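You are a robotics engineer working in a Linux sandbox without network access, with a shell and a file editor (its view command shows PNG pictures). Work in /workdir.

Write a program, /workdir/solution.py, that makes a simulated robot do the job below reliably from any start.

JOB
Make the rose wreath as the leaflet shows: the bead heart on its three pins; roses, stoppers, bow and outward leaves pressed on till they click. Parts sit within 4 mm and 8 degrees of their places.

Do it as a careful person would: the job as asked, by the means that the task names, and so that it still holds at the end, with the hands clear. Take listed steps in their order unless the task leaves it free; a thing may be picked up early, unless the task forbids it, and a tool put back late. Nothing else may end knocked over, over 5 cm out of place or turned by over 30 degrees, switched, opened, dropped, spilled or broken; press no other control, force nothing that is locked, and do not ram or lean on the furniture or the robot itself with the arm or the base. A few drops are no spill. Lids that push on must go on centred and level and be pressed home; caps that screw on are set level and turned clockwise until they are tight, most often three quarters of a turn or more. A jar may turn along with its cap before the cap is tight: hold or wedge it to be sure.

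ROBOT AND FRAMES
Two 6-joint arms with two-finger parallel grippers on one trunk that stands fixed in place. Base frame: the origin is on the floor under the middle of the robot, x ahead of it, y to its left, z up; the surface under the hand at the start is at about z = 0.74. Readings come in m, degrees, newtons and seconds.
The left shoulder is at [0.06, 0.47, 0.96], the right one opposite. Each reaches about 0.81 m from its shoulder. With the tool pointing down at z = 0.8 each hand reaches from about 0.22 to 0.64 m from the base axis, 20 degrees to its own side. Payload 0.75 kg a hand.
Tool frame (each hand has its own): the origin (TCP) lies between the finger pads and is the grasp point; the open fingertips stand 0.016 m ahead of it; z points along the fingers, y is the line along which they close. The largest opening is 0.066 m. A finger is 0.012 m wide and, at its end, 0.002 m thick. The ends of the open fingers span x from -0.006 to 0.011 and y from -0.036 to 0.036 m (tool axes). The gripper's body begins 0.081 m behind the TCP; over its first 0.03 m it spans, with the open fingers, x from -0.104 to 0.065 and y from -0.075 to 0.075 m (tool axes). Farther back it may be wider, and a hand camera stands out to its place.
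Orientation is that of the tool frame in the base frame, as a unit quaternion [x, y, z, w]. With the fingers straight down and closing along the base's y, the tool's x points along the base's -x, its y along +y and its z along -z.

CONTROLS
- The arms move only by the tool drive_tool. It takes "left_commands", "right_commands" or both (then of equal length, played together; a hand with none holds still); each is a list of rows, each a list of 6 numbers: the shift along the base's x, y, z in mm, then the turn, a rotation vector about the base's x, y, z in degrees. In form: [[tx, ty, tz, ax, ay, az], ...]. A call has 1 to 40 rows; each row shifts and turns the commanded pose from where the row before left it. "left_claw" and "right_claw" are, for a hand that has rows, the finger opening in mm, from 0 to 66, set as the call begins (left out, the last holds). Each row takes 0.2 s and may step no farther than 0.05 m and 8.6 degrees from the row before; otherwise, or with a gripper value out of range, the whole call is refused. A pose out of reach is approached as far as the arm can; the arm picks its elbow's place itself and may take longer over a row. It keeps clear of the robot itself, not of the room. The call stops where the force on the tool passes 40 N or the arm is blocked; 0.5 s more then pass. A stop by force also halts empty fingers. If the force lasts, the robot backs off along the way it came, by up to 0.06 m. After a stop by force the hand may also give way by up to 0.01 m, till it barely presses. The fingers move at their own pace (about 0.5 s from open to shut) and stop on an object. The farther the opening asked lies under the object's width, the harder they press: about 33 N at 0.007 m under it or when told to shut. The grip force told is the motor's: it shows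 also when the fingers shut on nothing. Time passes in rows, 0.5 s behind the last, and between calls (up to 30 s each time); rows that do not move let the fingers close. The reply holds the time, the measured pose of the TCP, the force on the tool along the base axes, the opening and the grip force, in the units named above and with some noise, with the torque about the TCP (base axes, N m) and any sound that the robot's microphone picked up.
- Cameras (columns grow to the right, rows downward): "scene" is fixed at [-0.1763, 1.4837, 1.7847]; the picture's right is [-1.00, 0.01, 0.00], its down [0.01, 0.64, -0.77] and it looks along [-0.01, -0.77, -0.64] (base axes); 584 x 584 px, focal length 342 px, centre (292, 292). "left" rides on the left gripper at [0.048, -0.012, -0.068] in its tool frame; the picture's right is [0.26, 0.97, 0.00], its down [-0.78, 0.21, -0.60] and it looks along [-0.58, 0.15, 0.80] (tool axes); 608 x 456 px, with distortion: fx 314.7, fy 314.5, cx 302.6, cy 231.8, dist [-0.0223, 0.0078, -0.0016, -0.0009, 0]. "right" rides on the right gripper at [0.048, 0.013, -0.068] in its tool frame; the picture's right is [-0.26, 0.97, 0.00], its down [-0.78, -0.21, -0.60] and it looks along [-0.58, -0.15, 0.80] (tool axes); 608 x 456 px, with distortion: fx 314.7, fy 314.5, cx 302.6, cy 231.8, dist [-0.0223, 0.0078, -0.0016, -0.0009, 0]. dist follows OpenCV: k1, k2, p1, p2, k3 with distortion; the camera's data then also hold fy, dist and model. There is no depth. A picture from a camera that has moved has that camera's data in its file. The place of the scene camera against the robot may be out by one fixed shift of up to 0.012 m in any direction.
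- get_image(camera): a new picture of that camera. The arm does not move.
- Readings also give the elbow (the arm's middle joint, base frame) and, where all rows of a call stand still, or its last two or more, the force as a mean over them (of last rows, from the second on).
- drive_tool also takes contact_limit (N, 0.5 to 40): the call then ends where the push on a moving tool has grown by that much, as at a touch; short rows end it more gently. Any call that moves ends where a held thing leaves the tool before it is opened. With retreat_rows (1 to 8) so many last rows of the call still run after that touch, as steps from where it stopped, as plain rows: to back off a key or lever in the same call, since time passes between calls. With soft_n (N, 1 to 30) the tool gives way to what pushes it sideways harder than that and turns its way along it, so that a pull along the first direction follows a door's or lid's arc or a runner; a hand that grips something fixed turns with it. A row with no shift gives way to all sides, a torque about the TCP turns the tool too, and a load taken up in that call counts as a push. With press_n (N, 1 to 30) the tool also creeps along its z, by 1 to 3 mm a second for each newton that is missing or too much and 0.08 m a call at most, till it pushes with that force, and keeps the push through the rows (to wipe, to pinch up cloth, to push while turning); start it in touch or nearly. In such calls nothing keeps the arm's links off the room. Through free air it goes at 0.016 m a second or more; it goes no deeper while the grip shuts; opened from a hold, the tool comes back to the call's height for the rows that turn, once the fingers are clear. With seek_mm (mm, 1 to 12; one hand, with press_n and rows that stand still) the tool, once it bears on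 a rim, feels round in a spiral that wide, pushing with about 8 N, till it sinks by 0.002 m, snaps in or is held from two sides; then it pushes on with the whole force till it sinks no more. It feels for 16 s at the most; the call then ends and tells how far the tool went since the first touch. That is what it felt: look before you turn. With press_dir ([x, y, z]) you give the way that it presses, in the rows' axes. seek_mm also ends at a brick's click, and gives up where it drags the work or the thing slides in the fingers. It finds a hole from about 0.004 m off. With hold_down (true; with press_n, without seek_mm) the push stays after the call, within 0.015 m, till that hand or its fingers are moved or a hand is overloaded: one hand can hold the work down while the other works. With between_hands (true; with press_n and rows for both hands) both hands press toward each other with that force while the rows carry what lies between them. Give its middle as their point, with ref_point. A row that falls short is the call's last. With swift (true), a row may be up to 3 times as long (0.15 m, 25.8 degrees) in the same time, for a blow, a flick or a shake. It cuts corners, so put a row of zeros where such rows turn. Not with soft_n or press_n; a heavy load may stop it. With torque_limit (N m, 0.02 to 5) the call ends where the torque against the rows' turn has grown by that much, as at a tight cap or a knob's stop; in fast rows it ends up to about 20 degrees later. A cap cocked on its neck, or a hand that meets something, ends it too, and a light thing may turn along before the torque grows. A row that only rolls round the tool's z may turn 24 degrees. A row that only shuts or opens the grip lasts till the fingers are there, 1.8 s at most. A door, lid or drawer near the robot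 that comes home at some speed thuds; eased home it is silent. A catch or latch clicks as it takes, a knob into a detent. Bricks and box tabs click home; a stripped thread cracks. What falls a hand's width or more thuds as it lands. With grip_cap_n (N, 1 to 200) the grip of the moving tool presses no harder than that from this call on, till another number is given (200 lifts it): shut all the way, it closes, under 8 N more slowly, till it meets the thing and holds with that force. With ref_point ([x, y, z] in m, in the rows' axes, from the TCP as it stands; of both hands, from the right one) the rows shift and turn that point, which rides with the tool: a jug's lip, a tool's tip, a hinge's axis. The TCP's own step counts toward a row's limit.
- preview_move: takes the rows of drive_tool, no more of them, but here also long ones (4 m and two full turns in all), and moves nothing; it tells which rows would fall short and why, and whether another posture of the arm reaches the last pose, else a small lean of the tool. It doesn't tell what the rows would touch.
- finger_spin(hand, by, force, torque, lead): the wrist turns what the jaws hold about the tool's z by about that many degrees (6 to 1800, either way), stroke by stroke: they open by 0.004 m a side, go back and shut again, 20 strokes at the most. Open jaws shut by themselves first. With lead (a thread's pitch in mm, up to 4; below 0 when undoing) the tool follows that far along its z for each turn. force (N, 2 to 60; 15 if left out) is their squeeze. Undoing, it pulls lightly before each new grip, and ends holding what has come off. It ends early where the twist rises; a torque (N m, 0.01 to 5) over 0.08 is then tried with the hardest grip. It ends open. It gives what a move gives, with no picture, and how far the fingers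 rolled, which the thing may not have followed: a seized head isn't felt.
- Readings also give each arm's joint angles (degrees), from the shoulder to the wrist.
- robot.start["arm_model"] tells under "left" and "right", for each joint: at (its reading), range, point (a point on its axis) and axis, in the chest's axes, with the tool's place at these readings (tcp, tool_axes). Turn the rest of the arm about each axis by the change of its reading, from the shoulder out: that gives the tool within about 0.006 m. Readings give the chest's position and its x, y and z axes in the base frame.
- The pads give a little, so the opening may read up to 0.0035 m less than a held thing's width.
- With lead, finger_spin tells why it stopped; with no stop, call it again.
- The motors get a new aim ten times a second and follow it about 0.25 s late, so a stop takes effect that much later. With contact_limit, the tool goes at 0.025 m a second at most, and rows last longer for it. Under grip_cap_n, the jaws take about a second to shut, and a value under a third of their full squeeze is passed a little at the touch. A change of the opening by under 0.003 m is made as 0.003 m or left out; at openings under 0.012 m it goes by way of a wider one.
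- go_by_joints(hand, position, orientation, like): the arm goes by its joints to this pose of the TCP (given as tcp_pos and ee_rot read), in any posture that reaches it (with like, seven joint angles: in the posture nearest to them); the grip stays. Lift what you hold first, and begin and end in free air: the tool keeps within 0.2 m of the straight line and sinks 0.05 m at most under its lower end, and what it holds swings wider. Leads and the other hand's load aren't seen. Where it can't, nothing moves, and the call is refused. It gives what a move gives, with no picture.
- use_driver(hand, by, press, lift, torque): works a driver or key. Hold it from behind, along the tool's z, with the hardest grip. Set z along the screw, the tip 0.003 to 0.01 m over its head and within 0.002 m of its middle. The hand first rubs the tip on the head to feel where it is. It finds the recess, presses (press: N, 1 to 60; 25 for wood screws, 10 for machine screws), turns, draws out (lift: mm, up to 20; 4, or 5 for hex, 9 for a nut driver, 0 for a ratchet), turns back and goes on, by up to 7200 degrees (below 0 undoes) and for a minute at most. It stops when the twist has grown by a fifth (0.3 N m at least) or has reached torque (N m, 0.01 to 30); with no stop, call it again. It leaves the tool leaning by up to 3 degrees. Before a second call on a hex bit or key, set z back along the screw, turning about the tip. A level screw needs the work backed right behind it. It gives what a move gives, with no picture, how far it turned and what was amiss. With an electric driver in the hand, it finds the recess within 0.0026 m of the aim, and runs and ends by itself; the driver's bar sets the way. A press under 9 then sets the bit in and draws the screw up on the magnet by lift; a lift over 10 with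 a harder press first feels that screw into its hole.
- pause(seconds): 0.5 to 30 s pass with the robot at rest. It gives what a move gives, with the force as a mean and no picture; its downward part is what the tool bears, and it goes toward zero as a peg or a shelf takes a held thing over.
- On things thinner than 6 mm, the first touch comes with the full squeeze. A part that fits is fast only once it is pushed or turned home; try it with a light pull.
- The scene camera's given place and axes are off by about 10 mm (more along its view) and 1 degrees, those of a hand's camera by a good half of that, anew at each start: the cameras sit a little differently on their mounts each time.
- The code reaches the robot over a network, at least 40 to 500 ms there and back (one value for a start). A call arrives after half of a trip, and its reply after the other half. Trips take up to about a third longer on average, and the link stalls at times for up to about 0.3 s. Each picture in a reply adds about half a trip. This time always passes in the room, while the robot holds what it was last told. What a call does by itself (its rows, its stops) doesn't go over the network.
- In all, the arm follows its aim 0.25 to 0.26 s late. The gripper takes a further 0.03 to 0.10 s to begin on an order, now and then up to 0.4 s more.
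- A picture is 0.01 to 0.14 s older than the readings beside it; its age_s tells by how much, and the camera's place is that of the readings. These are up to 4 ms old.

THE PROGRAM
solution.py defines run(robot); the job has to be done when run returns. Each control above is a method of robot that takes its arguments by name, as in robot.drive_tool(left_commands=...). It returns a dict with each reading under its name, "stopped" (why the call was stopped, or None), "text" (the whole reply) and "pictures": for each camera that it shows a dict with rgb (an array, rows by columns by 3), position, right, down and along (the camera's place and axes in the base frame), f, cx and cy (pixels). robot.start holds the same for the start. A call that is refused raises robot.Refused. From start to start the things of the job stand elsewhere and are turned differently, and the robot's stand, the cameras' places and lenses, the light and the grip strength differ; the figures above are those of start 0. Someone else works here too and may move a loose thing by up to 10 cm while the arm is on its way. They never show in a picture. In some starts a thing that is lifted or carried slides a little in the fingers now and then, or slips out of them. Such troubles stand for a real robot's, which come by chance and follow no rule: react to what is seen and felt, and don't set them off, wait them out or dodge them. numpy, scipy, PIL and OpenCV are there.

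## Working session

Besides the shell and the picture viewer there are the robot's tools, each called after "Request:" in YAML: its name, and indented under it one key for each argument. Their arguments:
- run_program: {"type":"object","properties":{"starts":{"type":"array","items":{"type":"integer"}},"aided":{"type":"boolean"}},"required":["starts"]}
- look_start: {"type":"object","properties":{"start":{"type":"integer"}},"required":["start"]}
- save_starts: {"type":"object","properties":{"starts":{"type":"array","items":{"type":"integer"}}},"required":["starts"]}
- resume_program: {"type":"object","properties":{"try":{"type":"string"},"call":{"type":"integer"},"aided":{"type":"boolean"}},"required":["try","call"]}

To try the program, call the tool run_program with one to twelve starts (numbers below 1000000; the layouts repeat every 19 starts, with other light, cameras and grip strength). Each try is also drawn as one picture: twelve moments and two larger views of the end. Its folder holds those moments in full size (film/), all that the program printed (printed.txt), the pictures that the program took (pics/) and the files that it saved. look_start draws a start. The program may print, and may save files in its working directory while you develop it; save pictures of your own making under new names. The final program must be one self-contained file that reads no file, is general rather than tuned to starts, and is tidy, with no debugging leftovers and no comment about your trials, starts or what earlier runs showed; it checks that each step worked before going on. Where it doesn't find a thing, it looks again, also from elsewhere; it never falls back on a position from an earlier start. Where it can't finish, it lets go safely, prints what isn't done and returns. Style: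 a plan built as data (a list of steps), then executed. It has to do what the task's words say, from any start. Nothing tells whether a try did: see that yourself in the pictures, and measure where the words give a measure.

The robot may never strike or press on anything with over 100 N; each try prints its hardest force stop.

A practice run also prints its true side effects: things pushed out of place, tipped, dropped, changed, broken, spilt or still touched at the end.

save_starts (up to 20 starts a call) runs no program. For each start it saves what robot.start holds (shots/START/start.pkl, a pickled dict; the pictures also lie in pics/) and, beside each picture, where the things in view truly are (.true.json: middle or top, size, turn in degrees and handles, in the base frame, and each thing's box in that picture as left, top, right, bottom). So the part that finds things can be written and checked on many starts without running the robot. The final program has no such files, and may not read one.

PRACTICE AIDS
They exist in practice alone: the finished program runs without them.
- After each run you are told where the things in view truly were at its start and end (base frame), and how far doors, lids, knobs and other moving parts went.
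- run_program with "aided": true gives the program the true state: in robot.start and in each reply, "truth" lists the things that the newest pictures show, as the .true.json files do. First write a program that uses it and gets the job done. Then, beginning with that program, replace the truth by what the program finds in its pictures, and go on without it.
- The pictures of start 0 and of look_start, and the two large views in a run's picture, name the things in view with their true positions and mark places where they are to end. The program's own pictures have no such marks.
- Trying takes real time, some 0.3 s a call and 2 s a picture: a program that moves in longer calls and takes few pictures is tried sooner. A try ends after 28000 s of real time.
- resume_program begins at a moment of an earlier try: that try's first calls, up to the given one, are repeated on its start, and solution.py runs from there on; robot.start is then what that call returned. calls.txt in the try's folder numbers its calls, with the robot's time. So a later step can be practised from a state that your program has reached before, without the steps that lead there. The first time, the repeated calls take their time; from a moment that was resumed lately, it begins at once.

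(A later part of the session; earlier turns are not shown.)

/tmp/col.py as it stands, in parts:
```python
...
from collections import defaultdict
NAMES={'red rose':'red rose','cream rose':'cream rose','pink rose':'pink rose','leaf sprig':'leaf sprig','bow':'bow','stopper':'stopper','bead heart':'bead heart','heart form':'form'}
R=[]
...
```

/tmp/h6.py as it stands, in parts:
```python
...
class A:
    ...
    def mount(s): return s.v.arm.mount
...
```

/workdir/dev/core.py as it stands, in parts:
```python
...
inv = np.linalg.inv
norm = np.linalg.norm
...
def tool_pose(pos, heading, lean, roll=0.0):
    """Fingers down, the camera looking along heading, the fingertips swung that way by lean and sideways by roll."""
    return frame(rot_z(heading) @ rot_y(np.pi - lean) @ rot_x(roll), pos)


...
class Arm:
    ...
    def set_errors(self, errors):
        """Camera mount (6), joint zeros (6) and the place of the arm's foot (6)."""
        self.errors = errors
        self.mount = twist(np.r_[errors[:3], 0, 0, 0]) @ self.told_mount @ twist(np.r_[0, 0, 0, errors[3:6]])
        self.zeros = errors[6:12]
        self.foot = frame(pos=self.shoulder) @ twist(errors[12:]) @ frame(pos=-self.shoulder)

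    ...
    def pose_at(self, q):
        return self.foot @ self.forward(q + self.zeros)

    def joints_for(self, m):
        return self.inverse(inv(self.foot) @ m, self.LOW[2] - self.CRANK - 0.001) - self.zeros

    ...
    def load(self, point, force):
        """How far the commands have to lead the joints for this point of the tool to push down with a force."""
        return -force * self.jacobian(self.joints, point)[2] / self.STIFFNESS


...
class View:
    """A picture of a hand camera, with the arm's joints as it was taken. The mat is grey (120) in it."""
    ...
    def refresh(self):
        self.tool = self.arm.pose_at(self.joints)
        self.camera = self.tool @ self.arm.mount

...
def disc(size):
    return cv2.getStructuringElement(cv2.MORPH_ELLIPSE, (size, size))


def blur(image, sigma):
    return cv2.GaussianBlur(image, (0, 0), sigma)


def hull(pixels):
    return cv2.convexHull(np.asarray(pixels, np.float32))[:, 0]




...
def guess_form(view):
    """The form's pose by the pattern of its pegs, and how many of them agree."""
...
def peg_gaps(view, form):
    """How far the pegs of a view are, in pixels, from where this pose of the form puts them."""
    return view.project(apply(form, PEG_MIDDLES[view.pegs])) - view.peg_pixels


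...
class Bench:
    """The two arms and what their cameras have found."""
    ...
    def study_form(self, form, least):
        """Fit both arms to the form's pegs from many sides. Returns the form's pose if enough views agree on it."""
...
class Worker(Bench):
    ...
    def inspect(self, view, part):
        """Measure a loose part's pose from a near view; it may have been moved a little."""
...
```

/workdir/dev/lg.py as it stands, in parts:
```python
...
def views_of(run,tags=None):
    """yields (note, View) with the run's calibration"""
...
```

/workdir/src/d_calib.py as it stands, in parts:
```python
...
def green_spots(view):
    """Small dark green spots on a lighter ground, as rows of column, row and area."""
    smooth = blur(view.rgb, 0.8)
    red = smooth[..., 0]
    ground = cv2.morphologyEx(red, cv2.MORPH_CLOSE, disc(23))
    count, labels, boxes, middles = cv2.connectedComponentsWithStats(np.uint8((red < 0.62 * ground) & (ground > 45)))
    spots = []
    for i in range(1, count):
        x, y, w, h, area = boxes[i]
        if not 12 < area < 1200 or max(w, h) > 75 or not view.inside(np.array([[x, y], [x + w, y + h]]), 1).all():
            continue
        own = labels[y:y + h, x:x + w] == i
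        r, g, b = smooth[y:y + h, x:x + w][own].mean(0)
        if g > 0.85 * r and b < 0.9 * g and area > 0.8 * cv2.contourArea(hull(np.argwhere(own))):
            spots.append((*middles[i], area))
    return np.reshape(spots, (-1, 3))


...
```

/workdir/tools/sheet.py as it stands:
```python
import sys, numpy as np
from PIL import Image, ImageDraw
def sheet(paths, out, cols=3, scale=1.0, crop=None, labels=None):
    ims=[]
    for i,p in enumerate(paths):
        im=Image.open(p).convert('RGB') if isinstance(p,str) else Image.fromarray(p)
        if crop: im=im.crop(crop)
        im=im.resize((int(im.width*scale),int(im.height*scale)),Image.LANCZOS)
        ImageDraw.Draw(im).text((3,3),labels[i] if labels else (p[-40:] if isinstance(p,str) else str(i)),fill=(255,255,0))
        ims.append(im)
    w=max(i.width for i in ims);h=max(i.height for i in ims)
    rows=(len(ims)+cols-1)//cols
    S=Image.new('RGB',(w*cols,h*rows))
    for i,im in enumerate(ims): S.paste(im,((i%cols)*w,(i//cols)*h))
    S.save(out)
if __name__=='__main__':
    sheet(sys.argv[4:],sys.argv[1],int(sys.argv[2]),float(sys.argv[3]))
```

```bash
cd /workdir; python3 - <<'E'
import sys;sys.path.insert(0,'/tmp');from ed import *
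import inspect;print(inspect.getsource(sub))
sub('src/d_calib.py','''    """Small dark green spots on a lighter ground, as rows of column, row and area."""
    smooth = blur(view.rgb, 0.8)
    red = smooth[..., 0]
    ground = cv2.morphologyEx(red, cv2.MORPH_CLOSE, disc(23))
    count, labels, boxes, middles = cv2.connectedComponentsWithStats(np.uint8((red < 0.62 * ground) & (ground > 45)))
''','''    """Small spots that are darker and greener than the ground around them, as rows of column, row and area."""
    smooth = blur(view.rgb, 0.8)
    ground = cv2.morphologyEx(smooth, cv2.MORPH_CLOSE, disc(23))
    dark = (smooth[..., 0] < 0.62 * ground[..., 0]) & (ground[..., 0] > 45)
    count, labels, boxes, middles = cv2.connectedComponentsWithStats(np.uint8(dark))
''')
sub('src/d_calib.py','''        r, g, b = smooth[y:y + h, x:x + w][own].mean(0)
        if g > 0.85 * r and b < 0.9 * g and area > 0.8 * cv2.contourArea(hull(np.argwhere(own))):
''','''        (r, g, b), (ground_r, ground_g, _) = (image[y:y + h, x:x + w][own].mean(0) for image in (smooth, ground))
        green = g * ground_r > 1.04 * r * ground_g and g > 0.76 * r and b < 0.9 * g
        if green and area > 0.8 * cv2.contourArea(hull(np.argwhere(own))):
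''')
E
python3 dev/build.py dev/rec.py dev/e8.py; sed -i "s/'red rose':'red rose','cream rose':'cream rose','pink rose':'pink rose'/'red silk':'red rose','cream silk':'cream rose','pink silk':'pink rose'/" /tmp/col.py;  python3 /tmp/col.py 2>&1 | sed 's/np.float[0-9]*//g' | cut -c1-620
```

```text
def sub(path,old,new,count=1):
    s=open(path).read();assert s.count(old)>=1,(path,old);assert count!=1 or s.count(old)==1,(path,old,s.count(old))
    open(path,'w').write(s.replace(old,new))

red rose 105 (1.0, 9) (-9, -0.55) warm [1.1  1.48 1.58 1.71 1.78] green [-1.09 -1.05 -0.98 -0.93 -0.62]
    worst [(1039, 'r', 1.1, -0.62, 0.62), (1047, 'l', 1.25, -0.77, 0.86), (1069, 'r', 1.5, -0.93, 0.93), (1036, 'r', 1.5, -0.93, 0.94), (10, 'r', 1.6, -0.98, 0.94), (1009, 'r', 1.55, -0.93, 0.94)] [((1.5550048351287842), (-1.0105847120285034), (1.0))]
cream rose 126 (0.3, 0.95) (-0.03, 0.19) warm [0.34 0.46 0.51 0.56 0.62] green [0.02 0.05 0.06 0.07 0.08]
    worst [(1010, 'l', 0.34, 0.02, 0.65), (3, 'l', 0.39, 0.03, 0.86), (1011, 'r', 0.48, 0.05, 0.96), (1001, 'r', 0.48, 0.06, 0.98), (1057, 'r', 0.48, 0.05, 0.98), (1084, 'r', 0.62, 0.08, 0.98)] [((0.48816680908203125), (0.05323362350463867), (1.0))]
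pink rose 141 (0.26, 1.05) (-0.3, -0.035) warm [0.32 0.53 0.61 0.67 0.73] green [-0.16 -0.15 -0.14 -0.12 -0.07]
    worst [(1006, 'l', 0.36, -0.08, 0.89), (1078, 'l', 0.32, -0.07, 0.9), (14, 'l', 0.35, -0.08, 0.93), (1084, 'r', 0.73, -0.16, 0.95), (1034, 'l', 0.41, -0.08, 0.97), (1055, 'l', 0.55, -0.14, 0.99)] [((0.608513355255127), (-0.142486572265625), (1.0)), ((0.5829019546508789), (-0.13507795333862305), (1.0))]
stopper 11 (0.9, 9) (-9, -0.5) warm [1.23 1.23 1.27 1.3  1.31] green [-0.77 -0.77 -0.75 -0.69 -0.68]
    worst [(1027, 'l', 1.23, -0.68, 0.92), (1020, 'l', 1.25, -0.71, 0.98), (1084, 'l', 1.29, -0.75, 0.99), (1004, 'l', 1.28, -0.77, 1.0), (1014, 'l', 1.27, -0.76, 1.0), (1017, 'l', 1.26, -0.72, 1.0)] []
leaf sprig 99 (0.38, 9) (0.2, 9) warm [0.37 0.76 0.83 0.89 0.94] green [0.27 0.32 0.35 0.39 0.41]
    worst [(1023, 'l', 0.37, 0.27, 0.44), (1094, 'l', 0.82, 0.35, 0.85), (16, 'l', 0.89, 0.37, 0.89), (1027, 'l', 0.77, 0.32, 0.91), (1086, 'l', 0.83, 0.35, 0.91), (1028, 'l', 0.8, 0.33, 0.91)] [((0.8704298734664917), (0.3637568950653076), (0.9337349397590361))]
form 234 (0.28, 9) (-9, 9) warm [0.42 0.43 0.47 0.54 0.58] green [-0.05 -0.05 -0.04 -0.01 -0.  ]
    worst [(1001, 'r', 0.42, -0.04, 0.0), (1014, 'r', 0.43, -0.05, 0.0), (1018, 'r', 0.43, -0.05, 0.0), (7, 'r', 0.43, -0.05, 0.0), (1, 'r', 0.43, -0.04, 0.0), (1054, 'r', 0.43, -0.05, 0.0)] [((0.4806404113769531), (-0.04560565948486328), (0.0)), ((0.4533390998840332), (-0.039630889892578125), (0.0))]
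[]
```

```bash
cd /workdir; cat > /tmp/cal.py <<'E'
import sys,json;sys.path.insert(0,'/workdir/dev')
from lg import *
import core
core.say=lambda *a:None
for d in sorted(glob.glob('runs/02[67]_start*'))[::2]:
    run=os.path.basename(d)
    if '93' in run: continue
    log,_=load(run);n=0
    for nm,kw,r in log:
        if nm=='note' and kw['tag']=='calib': break
        n+=nm=='get_image'
    V,arms,form=views_of(run);V=V[:n][-20:];old=[a.errors.copy() for a in arms.values()]
    oldp=[a.pose_at(a.joints_for(tool_pose((0.38,0.05,0.8),0,0))) for a in arms.values()];qs=[a.joints_for(tool_pose((0.38,0.05,0.8),0,0)) for a in arms.values()]
    cams=[a.mount.copy() for a in arms.values()]
    b=Bench.__new__(Bench);b.arms=list(arms.values());it=iter(V)
    for a in b.arms: a.set_errors(np.zeros(18))
    def vf(arm,*a):
        v=next(it);v.refresh();return v
    b.view_from=vf
    g=max([guess_form(View(a,log[0][2]['pictures'][a.side])) for a in b.arms],key=lambda g:g[1])
    try: f=b.study_form(g[0],6)
    except StopIteration: print(run,'short',n);continue
    if f is None: print(run,'NONE');continue
    mis=[np.median(norm(peg_gaps(v,f),axis=1)) for v in V if hasattr(v,'pegs') and len(v.pegs)>=6]
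    print(run,n,'views',len(mis),'pegs',sum(len(v.pegs) for v in V if hasattr(v,'pegs')),'mis',np.round([np.median(mis),max(mis)],2),'d mm',[((inv(f)@a.pose_at(q))[:3,3]*1e3-(inv(form)@p)[:3,3]*1e3).round(1).tolist() for a,q,p in zip(b.arms,qs,oldp)])
E
python3 /tmp/cal.py; grep -h "^calib" runs/027_start8[1-3]/out.txt | cut -c1-70
```

```text
026_start69 NONE
026_start77 NONE
026_start80 NONE
026_start82 NONE
026_start84 NONE
026_start86 NONE
027_start62 NONE
027_start82 NONE
027_start88 NONE
027_start90 NONE
027_start92 NONE
027_start94 NONE
calib left 9 [0.27, 0.32, 0.37] 1.55 [1.17, -1.22, -3.51] [-0.08, -0.2
calib right 18 [0.37, 0.37, 0.39] 2.59 [-15.26, -1.73, 1.89] [-0.37, -
calib left 9 [0.35, 0.38, 0.41] 1.08 [-0.95, 1.12, 3.11] [0.14, 0.06, 
calib right 18 [0.39, 0.41, 0.43] 1.35 [0.55, -3.26, 1.46] [-0.31, -0.
calib left 8 [0.37, 0.4, 0.42] 1.4 [8.41, 0.29, 1.45] [-0.53, -0.56, -
calib right 17 [0.4, 0.43, 0.49] 1.1 [0.82, 5.08, -4.99] [-0.06, -0.23
```

```bash
cd /workdir; cat src/g_room.py; sed -n 1,330p src/j_job.py
```

```text
# ---------------------------------------------------------------- room for the hand, and ways to hold a part

BENCH = Area((0.1, -0.62), (0.86, 0.8))
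PINCH = np.array([0.0025, 0, 0.010])
HOVER = 0.055
LEANS = (-25, -10, 0, 8, 16, 22, 27, 32, 37, 42, 48)
DECK_EDGE, DECK_TOP = 0.18, 0.84
LEAFLET_WIDTH, LEAFLET_HEIGHT, LEAFLET_LEAN = 0.42, 0.27, rad(30)
FORM_POSTS = [(x, y, radius, 0.018) for radius, places in [
    (0.091, mirrored((70, 77))), (0.075, mirrored((15, 45))), (0.07, mirrored((-40, 0))), (0.039, mirrored((-88, 0))),
    (0.017, mirrored((-122, 0)))] for x, y in places]

# How a part is handled: its bulk as upright posts (x, y, radius, top), the width and height of the place where it
# is pinched, the opening to come down with, and the hand's best heading against the part (none if it is round).
Grasp = namedtuple("Grasp", "posts width height opening heading")
ROSE_GRASP = Grasp([(0, 0, 0.0225, 0.04)], 0.045, 0.026, 0.06, None)
GRASPS = {
    "red rose": ROSE_GRASP, "cream rose": ROSE_GRASP, "pink rose": ROSE_GRASP,
    "stopper": Grasp([(0, 0, 0.009, 0.02)], 0.018, 0.014, 0.033, None),
    "leaf sprig": Grasp([(0, 0, 0.008, 0.019)] + [(x, y, 0.013, 0.011) for x, y in mirrored((20, 10), (35, 12))],
                        0.016, 0.012, 0.034, 0),
    "bow": Grasp([(0, 0, 0.009, 0.02)] + [(x, y, 0.013, 0.012) for x, y in mirrored((0, 18), (0, 32), (-28, 13))],
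                 0.018, 0.013, 0.034, 90),
    "bead heart": Grasp([(x, y, *size) for x, y, _ in BEAD_MIDDLES for size in ((0.0072, 0.011), (0.005, 0.015))]
                        + [(x, y, 0.0077, 0.003) for x, y in PINS], 0.015, 0.0098, 0.03, None),
}


@functools.cache
def hand_points(side, opening):
    """Points on the outside of a hand, in the tool's frame."""
    tip, root = FINGER[:4], FINGER[4:8]
    levels = [tip + (root - tip) * share for share in (0, 0.08, 0.18, 0.27, 0.36, 0.46, 0.58, 0.75, 1)]
    finger = np.vstack(levels + [(level[1] + level[3]) / 2 for level in levels]) + (0, opening / 2, 0)
    lens = 13 if side == "right" else -13
    body = [box((-28, 0, 28), range(-75, 76, 25), (-81,)), box((-30, 30), (-75, 0, 75), (-125,))]
    camera = box((35, 65), (lens - 18, lens, lens + 18), (-68, -82, -100))
    back = [box((-104, -80, -55), (-30, 0, 30), (-92,)), box((-104,), (-30, 0, 30), (-100, -110, -122, -135, -150))]
    return np.vstack([finger, finger * (1, -1, 1), *body, camera, *back])


def hand_shape(side, opening):
    """A hand as convex pieces: its two fingers, and all that lies behind them."""
    points = hand_points(side, opening)
    fingers = [(FINGER + (0, opening / 2, 0)) * (1, way, 1) for way in (1, -1)]
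    return fingers + [np.vstack([points[points[:, 2] < -0.06], box((-30, 30), (-45, 45), (-55, -230))])]


def posts_at(posts, pose):
    return [(*apply(pose, (x, y, 0))[:2], radius, pose[2, 3] - TABLE + top) for x, y, radius, top in posts]


class Obstacles:
    """Upright posts and the leaning leaflet. For each level it holds the distance to the nearest post."""

    STEP, LEVELS, FAR = 0.002, 36, 0.03

    def __init__(self, posts, leaflet):
        self.leaflet = leaflet
        self.field = np.full((self.LEVELS, *BENCH.points.shape[:2]), self.FAR, np.float32)
        for x, y, radius, top in posts:
            (i, k), (j, m) = BENCH.cells(np.array([x, y]) + np.array([[-1], [1]]) * (radius + self.FAR))
            gap = norm(BENCH.points[i:k, j:m] - (x, y), axis=2) - radius
            own = self.field[:min(int(top / self.STEP) + 1, self.LEVELS - 1), i:k, j:m]
            np.minimum(own, gap, out=own)

    def clearance(self, poses, points):
        """For each pose, the least distance of these points of it from any obstacle."""
        x, y, z = np.moveaxis(poses[..., :3, :3] @ points.T + poses[..., :3, 3:], -2, 0)
        levels = np.clip(np.floor((z - TABLE) / self.STEP), 0, self.LEVELS - 1)
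        cells = [levels, (x - BENCH.low[0]) / CELL, (y - BENCH.low[1]) / CELL]
        gaps = np.minimum(map_coordinates(self.field, cells, order=1, mode="nearest"), 3 * (z - TABLE))
        if self.leaflet is not None:
            x, y, z = np.moveaxis(apply(inv(self.leaflet), np.stack([x, y, z], -1)), -1, 0)
            ahead = z * np.sin(LEAFLET_LEAN) - x * np.cos(LEAFLET_LEAN)
            gaps = np.minimum(gaps, np.max([ahead, abs(y) - LEAFLET_WIDTH / 2, z - LEAFLET_HEIGHT], 0) - 0.006)
        return gaps.min(-1)


def deck_clearance(told_poses, points):
    """The room to the front of the robot's own deck, from which the arms keep off."""
    x, _, z = np.moveaxis(told_poses[..., :3, :3] @ points.T + told_poses[..., :3, 3:], -2, 0)
    return np.maximum(x - DECK_EDGE, z - DECK_TOP).min(-1)


def hover(tools):
    """The poses above these and back along the fingers, from which their grasp points are in good view."""
    return frame(tools[..., :3, :3], tools[..., :3, 3] + HOVER * ((0, 0, 1) - tools[..., :3, 2] * (1, 1, 0)))


def pinching(point, heading, lean, roll=0.0):
    return tool_pose(point, heading, lean, roll) @ frame(pos=-PINCH)


@functools.cache
def holds(kind):
    """The tool's poses in the part's frame by which it may be held, and what speaks against each.

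    The bead heart is pinched between two beads that lie abreast of its centre of mass, so that it hangs level."""
    grasp, ways = GRASPS[kind], []
    if kind == "bead heart":
        for one, other in zip(BEAD_MIDDLES, np.roll(BEAD_MIDDLES, 1, 0)):
            (x, y, _), along = (one + other) / 2, (other - one) / norm(other - one)
            lever = abs((BEAD_MIDDLES.mean(0) - (x, y, 0)) @ along)
            for way, lean, roll in itertools.product((1, -1), (-10, 0, 10, 20), (-14, -7, 0, 7, 14)):
                if lever < 0.025:
                    point, heading = (x, y, grasp.height + abs(roll) / 7000), np.arctan2(*way * along[1::-1])
                    ways.append((pinching(point, heading, rad(lean), rad(roll)),
                                 (lever / 0.015) ** 2 + (lean / 15) ** 2 + (roll / 10) ** 2))
    else:
        for heading in [0] if is_round(kind) else range(0, 360, 15):
            askew = 0 if is_round(kind) else abs((heading - grasp.heading + 90) % 180 - 90)
            ways += [(pinching((0, 0, grasp.height + 0.0025 * (askew > 20)), rad(heading), rad(lean)),
                      ((lean - 4) / 18) ** 2 + min(askew / 15, 2.5) ** 2) for lean in LEANS]
    return np.array([pose for pose, _ in ways]), np.array([cost for _, cost in ways])


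def is_round(kind):
    return GRASPS[kind].heading is None and kind != "bead heart"


def turns(count):
    return np.array([level(0, 0, 0, yaw) for yaw in np.arange(count) * 2 * np.pi / count])


def effort(arm, tools, opening, obstacles):
    """What speaks against each of these tool poses: joints near their ends, a twisted forearm, little room."""
    margin = np.minimum(arm.margin(tools), arm.margin(hover(tools)))
    joints, points = arm.joints_for(tools), hand_points(arm.side, opening)
    cost = (joints[..., 3] / rad(22)) ** 2 + 3 * np.clip(1 - margin / rad(18), 0, 1) ** 2
    cost += 10 * np.clip(1 - margin / rad(4), 0, 1) ** 2
    cost[(margin < 0) | (cost > 16)] = np.inf
    able = np.isfinite(cost)
    for some in np.array_split(np.argwhere(able), able.sum() // 2000 + 1):
        some = tuple(some.T)
        for gaps, least in ((obstacles.clearance(tools[some], points), -0.007),
                            (deck_clearance(arm.forward(joints[some]), points), 0.0)):
            cost[some] += np.where(gaps > least, (np.clip(0.008 - gaps, 0, 1) / 0.0033) ** 2, np.inf)
    return cost


# ---------------------------------------------------------------- handling the parts

Step = namedtuple("Step", "kind slot peg")
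Move = namedtuple("Move", "cost arm part tool spot")
RELAY_COST = 5.0
SPARE_OPENING = 0.006
ROLLS = rad(np.linspace(-13.5, 13.5, 19))
EYELETS = np.array([(x, y, 0) for x, y in PINS])

# How far a part is likely to be off, along and about three axes, after each of these things.
SHUTTING = np.array([0.002, 0.002, 0.0003, 0.005, 0.005, 0.06])
SLIDING = np.array([0.0002, 0.0002, 0.002, 0.001, 0.001, 0.001])
TIPPING = np.array([0.0005, 0.0002, 0.002, 0.005, 0.1, 0.03])
ROLLING = np.array([0.002, 0.0004, 0.0015, 0.001, 0.001, 0.0001])
PRESENTING = np.array([0.003, 0.003, 0.003, 0.001, 0.001, 0.0001])
CARRYING = np.array([0.003, 0.003, 0.003, 0.04, 0.04, 0.03])
PRESSING = np.array([0.001, 0.001, 0.0005, 0.005, 0.005, 0.2])


class Held:
    """A part in a hand. Grip is the part's pose in the tool's frame."""

    def __init__(self, arm, part, view):
        self.arm, self.part, self.first_view = arm, part, view
        self.grip = self.first_grip = self.rolled = inv(view.tool) @ part.pose
        self.roll_scores = []

    @property
    def pose(self):
        return self.arm.pose @ self.grip

    @property
    def pieces(self):
        return self.flattened(self.grip)

    @property
    def hang(self):
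        """How far the part reaches below the tool."""
        return self.arm.pose[2, 3] - apply(self.pose, np.vstack([*self.pieces, (0, 0, 0)]))[:, 2].min()

    @property
    def tilt(self):
        """How far the part has turned in the fingers since they shut."""
        return norm(turn_between(self.first_grip, self.grip))

    @property
    def there(self):
        return self.arm.read("grip_width") > 0.35 * self.part.grasp.width

    @property
    def masked(self):
        """Whether the camera looks from so far behind a sprig's socket that it sees too little of the leaves."""
        return self.part.kind == "leaf sprig" and (inv(self.first_grip) @ self.arm.mount)[0, 3] < -0.058

    def flattened(self, grip):
        """The part's shape under the squeeze of the fingers, if it lies so in them."""
        pieces, ratio = self.part.look.pieces, (self.arm.read("grip_width") + 0.0009) / self.part.grasp.width
        return pieces if pieces is BEADS else squashed(pieces, grip[1, :3], min(ratio, 1))

    def feel(self):
        if not self.there:
            raise Trouble(f"the {self.part.kind} slipped out of the fingers")

    def measure(self):
        """Find the part's exact place in the fingers as they have just shut on it."""
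        view, rose = self.first_view, self.part.look.pieces is ROSE
        sights = [Sight(view, self.pieces, self.part.look.mix)]
        result = fit(sights, self.pose, SHUTTING)
        if rose and result.quality < 0.72:
            result = best_fit([result, fit_turned(sights, self.pose, SHUTTING)])
        say("   shut", (result.pose - self.pose)[:3, 3] * 1e3, np.degrees(turn_between(self.pose, result.pose)), result.quality, "w", self.arm.read("grip_width") * 1e3, "g", self.arm.read("grasp_force"), "grip", (inv(view.tool) @ result.pose)[:3, 3] * 1e3)  #dbg
        if result.quality > 0.4:
            self.grip = self.first_grip = self.rolled = inv(view.tool) @ result.pose

    def seen_by(self, helper):
        """A view of the part by the other hand."""
        self.arm.settle()
        view = helper.look()
        hand = hand_shape(self.arm.side, self.arm.read("grip_width"))
        view.hide(cv2.dilate(view.cover(hand, self.arm.pose), disc(9)))
        return view

    def check(self, view):
        """Take up from a view how far the part has slid or tipped in the fingers. Returns how well the view agrees."""
        self.feel()
        up = self.first_grip[:3, 2]
        ahead = np.cross((0, 1, 0), up)
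        pivot = frame(np.c_[ahead, np.cross(up, ahead), up], apply(self.first_grip, (0, 0, self.part.grasp.height)))
        if self.part.grasp.heading is not None and not self.masked:
            self.read_roll(view, view.tool, ROLLING)
        slid, tipped = (self.refit(view, self.rolled, pivot, spread) for spread in (SLIDING, TIPPING))
        result = tipped if tipped.quality > slid.quality + 0.15 else slid
        say("   held", (inv(pivot) @ result.pose @ inv(self.first_grip) @ pivot)[:3, 3] * 1e3, np.degrees(turn_between(self.first_grip, result.pose)), "q", result.quality, tipped.quality, result.seen, "w", self.arm.read("grip_width") * 1e3)  #dbg
        if result.quality > 0.3:
            self.grip = result.pose
        elif distance(result.pose, self.grip) > 0.005:
            raise Trouble(f"the {self.part.kind} has moved in the fingers")
        return result.quality

    def read_roll(self, view, tool, spread):
        """Find the roll about the socket that suits all views best; each roll is squeezed differently."""
        sight, scores = Sight(view, None, self.part.look.mix), []
        grip = shifted(self.first_grip, (0, -self.first_grip[1, 3], 0))
        for roll in ROLLS:
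            start = grip @ level(0, 0, 0, roll)
            sight.pieces = self.flattened(start)
            scores.append(fit([sight], tool @ start, spread, (8, 5, 3), tool @ frame(pos=grip[:3, 3])).quality)
        self.roll_scores.append(scores)
        weights = np.exp(np.mean(self.roll_scores, 0) / 0.02)
        self.rolled = grip @ level(0, 0, 0, weights @ ROLLS / weights.sum())
        say("   roll", np.degrees(weights @ ROLLS / weights.sum()), np.round(scores, 2)[::2] if self.masked else max(scores))  #dbg

    def refit(self, view, start, pivot, spread):
        if self.part.look.pieces is ROSE:
            return follow_texture(self.first_view, self.pieces, start, view, spread, pivot)
        sights = [Sight(view, self.flattened(start), self.part.look.mix)]
        tries = {slide: fit(sights, view.tool @ start @ level(0, 0, slide, 0), spread, (8, 5, 3, 3), view.tool @ pivot)
                 for slide in (0, -0.005, 0.005, -0.01)}
        best = tries[max(tries, key=lambda slide: tries[slide].quality - 30 * abs(slide))]
        return best._replace(pose=inv(view.tool) @ best.pose)

    def under_deck(self, pose):
        """How far the part would have to come out from this pose to be clear of the robot's deck."""
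        return max(DECK_EDGE + 0.005 - apply(pose, np.vstack(self.pieces))[:, 0].min(), 0)

    def clear_deck(self):
        """Draw the part out from under the deck, so that it can be lifted."""
        if self.under_deck(self.pose):
            self.arm.glide(shifted(self.arm.pose, (self.under_deck(self.pose) + 0.003, 0, 0.01)), 0.005)

    def cover(self, view):
        return cv2.dilate(view.cover(self.pieces, self.pose), disc(9))


class Search:
    """The odds of where a peg truly is, against where it was seen."""

    OFFSETS = np.stack(np.meshgrid(*[np.arange(-12, 13) * 0.0005] * 2, [0.0], indexing="ij"), -1)[:, :, 0]

    def __init__(self):
        far = norm(self.OFFSETS, axis=2)
        self.odds = np.exp(-0.5 * (far / 0.001) ** 2) + 0.03 * np.exp(-0.5 * (far / 0.0025) ** 2)

    def aim(self):
        return self.OFFSETS.reshape(-1, 3)[blur(self.odds, 2).argmax()]

    def missed(self, offset):
        self.odds *= 1 - 0.85 * np.exp(-(norm(self.OFFSETS[..., :2] - offset[:2], axis=2) / 0.0014) ** 4)


class Worker(Bench):
    """Plans and carries out the steps."""

    def __init__(self, robot):
        super().__init__(robot)
        self.part = self.held = self.aim = None
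        self.bad_aims, self.flaws, self.stale = [], [], True

    # -- planning

    def effort(self, arm, tools, opening, obstacles):
        """The effort at these tool poses, raised for those that are like one at which this arm has failed."""
        cost = effort(arm, tools, opening, obstacles)
        for bad in [tool for other, tool in self.bad_aims if other is arm]:
            gaps = tools - bad
            cost += 3 * ((norm(gaps[..., :3, 3], axis=-1) < 0.02) & (norm(gaps[..., :3, :3], axis=(-1, -2)) < 0.6))
        return cost

    def efforts(self, arm, kind, poses, opening, obstacles, count):
        """For each pose of a part and each hold: the least effort, and the tool's pose for it."""
        ways, costs = holds(kind)
        tools = np.array(poses)[:, None, None] @ turns(count if is_round(kind) else 1)[:, None] @ ways
        cost = self.effort(arm, tools, opening, obstacles) + costs / 2
        return cost.min(1), np.take_along_axis(tools, cost.argmin(1)[:, None, :, None, None], 1)[:, 0]

    def choose(self, step, loose):
        """The best next move toward a step: one of these parts straight to its place, or to a spot for a new grasp."""
        kind, grasp = step.kind, GRASPS[step.kind]
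        moves, picks, seat = [], {}, self.form @ step.slot
        for part in loose:
            obstacles = self.obstacles(part)
            for arm in self.arms:
                pick, tools = self.efforts(arm, kind, [part.pose], grasp.opening, obstacles, 36)
                place, ends = self.efforts(arm, kind, [seat], grasp.width + SPARE_OPENING, obstacles, 48)
                if kind == "bead heart":  # the far side stays free for the other hand to watch from
                    place[(ends - self.form)[..., 1, 3] * arm.shoulder[1] < 0] = np.inf
                picks[part, arm] = pick[0], tools[0], place[0]
                best = (pick + place).argmin()
                moves.append(Move((pick + place).min(), arm, part, tools[0, best], None))
        if moves and min(move.cost for move in moves) > RELAY_COST + 1 and kind != "bead heart":
            moves += self.relays(kind, picks)
        move = min(moves, key=lambda move: move.cost, default=None)
        if move is None or not np.isfinite(move.cost):
            self.doubts += loose
            raise Trouble(f"no {kind} is in sight and in reach")
        return move

    def free_spots(self, kind, obstacles, front=DECK_EDGE):
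        """Poses on the bare mat, clear of all else, at which a part of this kind may be put down."""
        cells = BENCH.points[::8, ::8][cv2.erode(cv2.dilate(self.bare, disc(41)), disc(77))[::8, ::8] > 0]
        cells = cells[cells[:, 0] > front]
        cells = cells[np.argsort(np.max([norm(cells - arm.shoulder[:2], axis=1) for arm in self.arms], 0))]
        poses = np.array([level(x, y, TABLE, 0) for x, y in cells])[:, None] @ turns(1 if is_round(kind) else 8)
        rims = np.vstack([circle(radius, 0.006, 12) + (x, y, 0) for x, y, radius, _ in GRASPS[kind].posts])
        middles = np.array([(x, y, 0.006) for x, y, _, _ in GRASPS[kind].posts])
        free = obstacles.clearance(poses, np.vstack([rims, middles])) > 0.012
        free &= deck_clearance(poses, rims) > 0.012
        return poses[free][:100 if is_round(kind) else 240]

    def relays(self, kind, picks):
        grasp, obstacles, moves = GRASPS[kind], self.obstacles(), []
        spots = self.free_spots(kind, obstacles)
        if not len(spots):
            return moves
        there = {arm: self.efforts(arm, kind, spots, grasp.opening, obstacles, 18)[0] for arm in self.arms}
        onward = np.min([(there[arm] + place).min(1) for (_, arm), (_, _, place) in picks.items()], 0)
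        for (part, arm), (pick, tools, _) in picks.items():
            costs = pick + there[arm] + onward[:, None]
            i, best = np.unravel_index(costs.argmin(), costs.shape)
            moves.append(Move(RELAY_COST + 0.7 * costs[i, best], arm, part, tools[best], spots[i]))
        return moves

    def best_pose(self, held, pose, opening):
        """The pose itself, or for a round part that turn of it which suits the hand best."""
        poses = pose @ turns(72 if is_round(held.part.kind) else 1)
        costs = self.effort(held.arm, poses @ inv(held.grip), opening, self.obstacles(held.part))
        if not np.isfinite(costs.min()):
            raise Trouble(f"the {held.part.kind} can't be put there as it is held")
        return poses[costs.argmin()]

    # -- picking up and putting down

    def inspect(self, view, part):
        """Measure a loose part's pose from a near view; it may have been moved a little."""
        view.hide(self.cover(view, self.placed))
        look = part.look
        sights = [Sight(view, look.pieces, look.mix)]
        area = Area.around(part.pose[:3, 3], 0.06)
        near = [] if look.pieces is BEADS else self.candidates([view], part.kind, area, 0.45)
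        for pose in [other.pose for other in near if self.is_new(other, part)][:2] + [part.pose]:
            result = fit_turned(sights, pose) if look.pieces is ROSE else fit(sights, pose)
            say("   inspect", (result.pose - part.pose)[:2, 3] * 1e3, result.quality, result.seen)  #dbg
            if result.quality > 0.6 and result.seen > 15:
                part.pose = result.pose if look.pieces is not STOPPER else frame(pos=result.pose[:3, 3])
                return
        raise Trouble(f"the {part.kind} is no longer where it was")

    def reach_down(self, arm, tool, claw=None):
        """Bring the open fingers exactly to a pose just below them. Returns whether they got there."""
        for trust in (1, 0.6, 0.6, 0.6):
            touched = arm.nudge(tool, PINCH, trust=trust, claw=claw) or arm.read("ft_force")[2] > 15
            miss = apply(arm.pose, PINCH) - apply(tool, PINCH)
            if touched:
                arm.relax()
            if touched or norm(miss) < 0.0018:
                break
        say("   at", miss * 1e3, trust, "TOUCHED" * bool(touched))  #dbg
        return norm(miss) < 0.0045 and miss[2] < 0.0028

    def take(self, arm, part, tool):
        """Bring the open fingers down to this pose and shut them on a part."""
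        self.aim, claw = (arm, tool), None
        stopped = arm.glide(raised(tool, 0.016), 0.012)
        if part.kind == "bead heart" and not stopped:  # only half shut do the fingers get down past the eyelets
            self.reach_down(arm, raised(tool, 0.004))
            claw = part.grasp.width + SPARE_OPENING
        if stopped or not self.reach_down(arm, tool, claw):
            raise Trouble(f"the fingers did not get down to the {part.kind}")
        arm.send([], rest=4, claw=0)
        note("shut", kind=part.kind, pose=part.pose)  #dbg
        view = arm.look()
        if not 0.5 * part.grasp.width < arm.read("grip_width") < part.grasp.width + 0.003:
            raise Trouble(f"the fingers did not close on the {part.kind}")
        across = view.tool[:3, 1] * (1, 1, 0)
        part.pose = shifted(part.pose, across * (across @ (apply(view.tool, PINCH) - apply(tool, PINCH))))
        self.held = Held(arm, part, view)
        return self.held

    def pick(self, arm, part, tool):
        """Take an upright part. Returns None if it stands so far from where it was that a new plan is needed."""
        planned, self.aim = part.pose, (arm, tool)
        self.travel(arm, hover(tool), claw=part.grasp.opening)
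        note("hover", kind=part.kind, pose=part.pose)  #dbg
        self.inspect(arm.look(), part)
        if norm((part.pose - planned)[:2, 3]) > 0.012:
            return None
        tool = shifted(tool, (part.pose - planned)[:3, 3]) if is_round(part.kind) else part.pose @ inv(planned) @ tool
        held = self.take(arm, part, tool)
        held.measure()
        held.clear_deck()
        return held

    def let_go(self, arm, opening):
        arm.relax()
        arm.send([], rest=3, claw=opening)
        self.held = None
        arm.glide(hover(arm.pose), 0.012)

    def carry(self, held, pose):
        self.travel(held.arm, pose @ inv(held.grip), hang=max(held.hang - 0.005, 0.02))
        note("carried", kind=held.part.kind, grip=held.grip)  #dbg
        view = held.arm.look()
        held.check(view)
        view.hide(held.cover(view))
        return view

    def set_down(self, held, spot):
        arm, part = held.arm, held.part
        spot = self.best_pose(held, spot, part.grasp.opening)
        self.carry(held, raised(spot, 0.03))
        arm.glide(raised(spot, 0.012) @ inv(held.grip), 0.01)
        for trust in (1, 0, 0):
            arm.nudge(raised(spot, -0.002) @ inv(held.grip), held.grip[:3, 3], rest=3, trust=trust)
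            if (held.pose - spot)[2, 3] < 0.0015:
                break
        say("   set", (held.pose - spot)[:3, 3] * 1e3)  #dbg
        part.pose = level(*held.pose[:2, 3], TABLE, yaw_of(held.pose))
        self.let_go(arm, part.grasp.opening)

    # -- parts that have tipped over

    def examine(self, part):
        """Look at a doubtful part from three sides, and return the pose in which it rests."""
        point, views = part.middle, []
        arm = min(self.arms, key=lambda arm: norm(point - arm.shoulder))
        for turn, lean in ((0, 0), (70, 20), (-70, 20), (130, 10), (-130, 10)):
            if len(views) < 3 and point[0] - (0.08 + 0.002 * lean) * np.cos(arm.bearing(point) + rad(turn)) > DECK_EDGE:
                note("examine", kind=part.kind, point=point)  #dbg
                views += filter(None, [self.view_from(arm, point + (0, 0, 0.015), turn, lean, 0.2)])
        for view in views:
```

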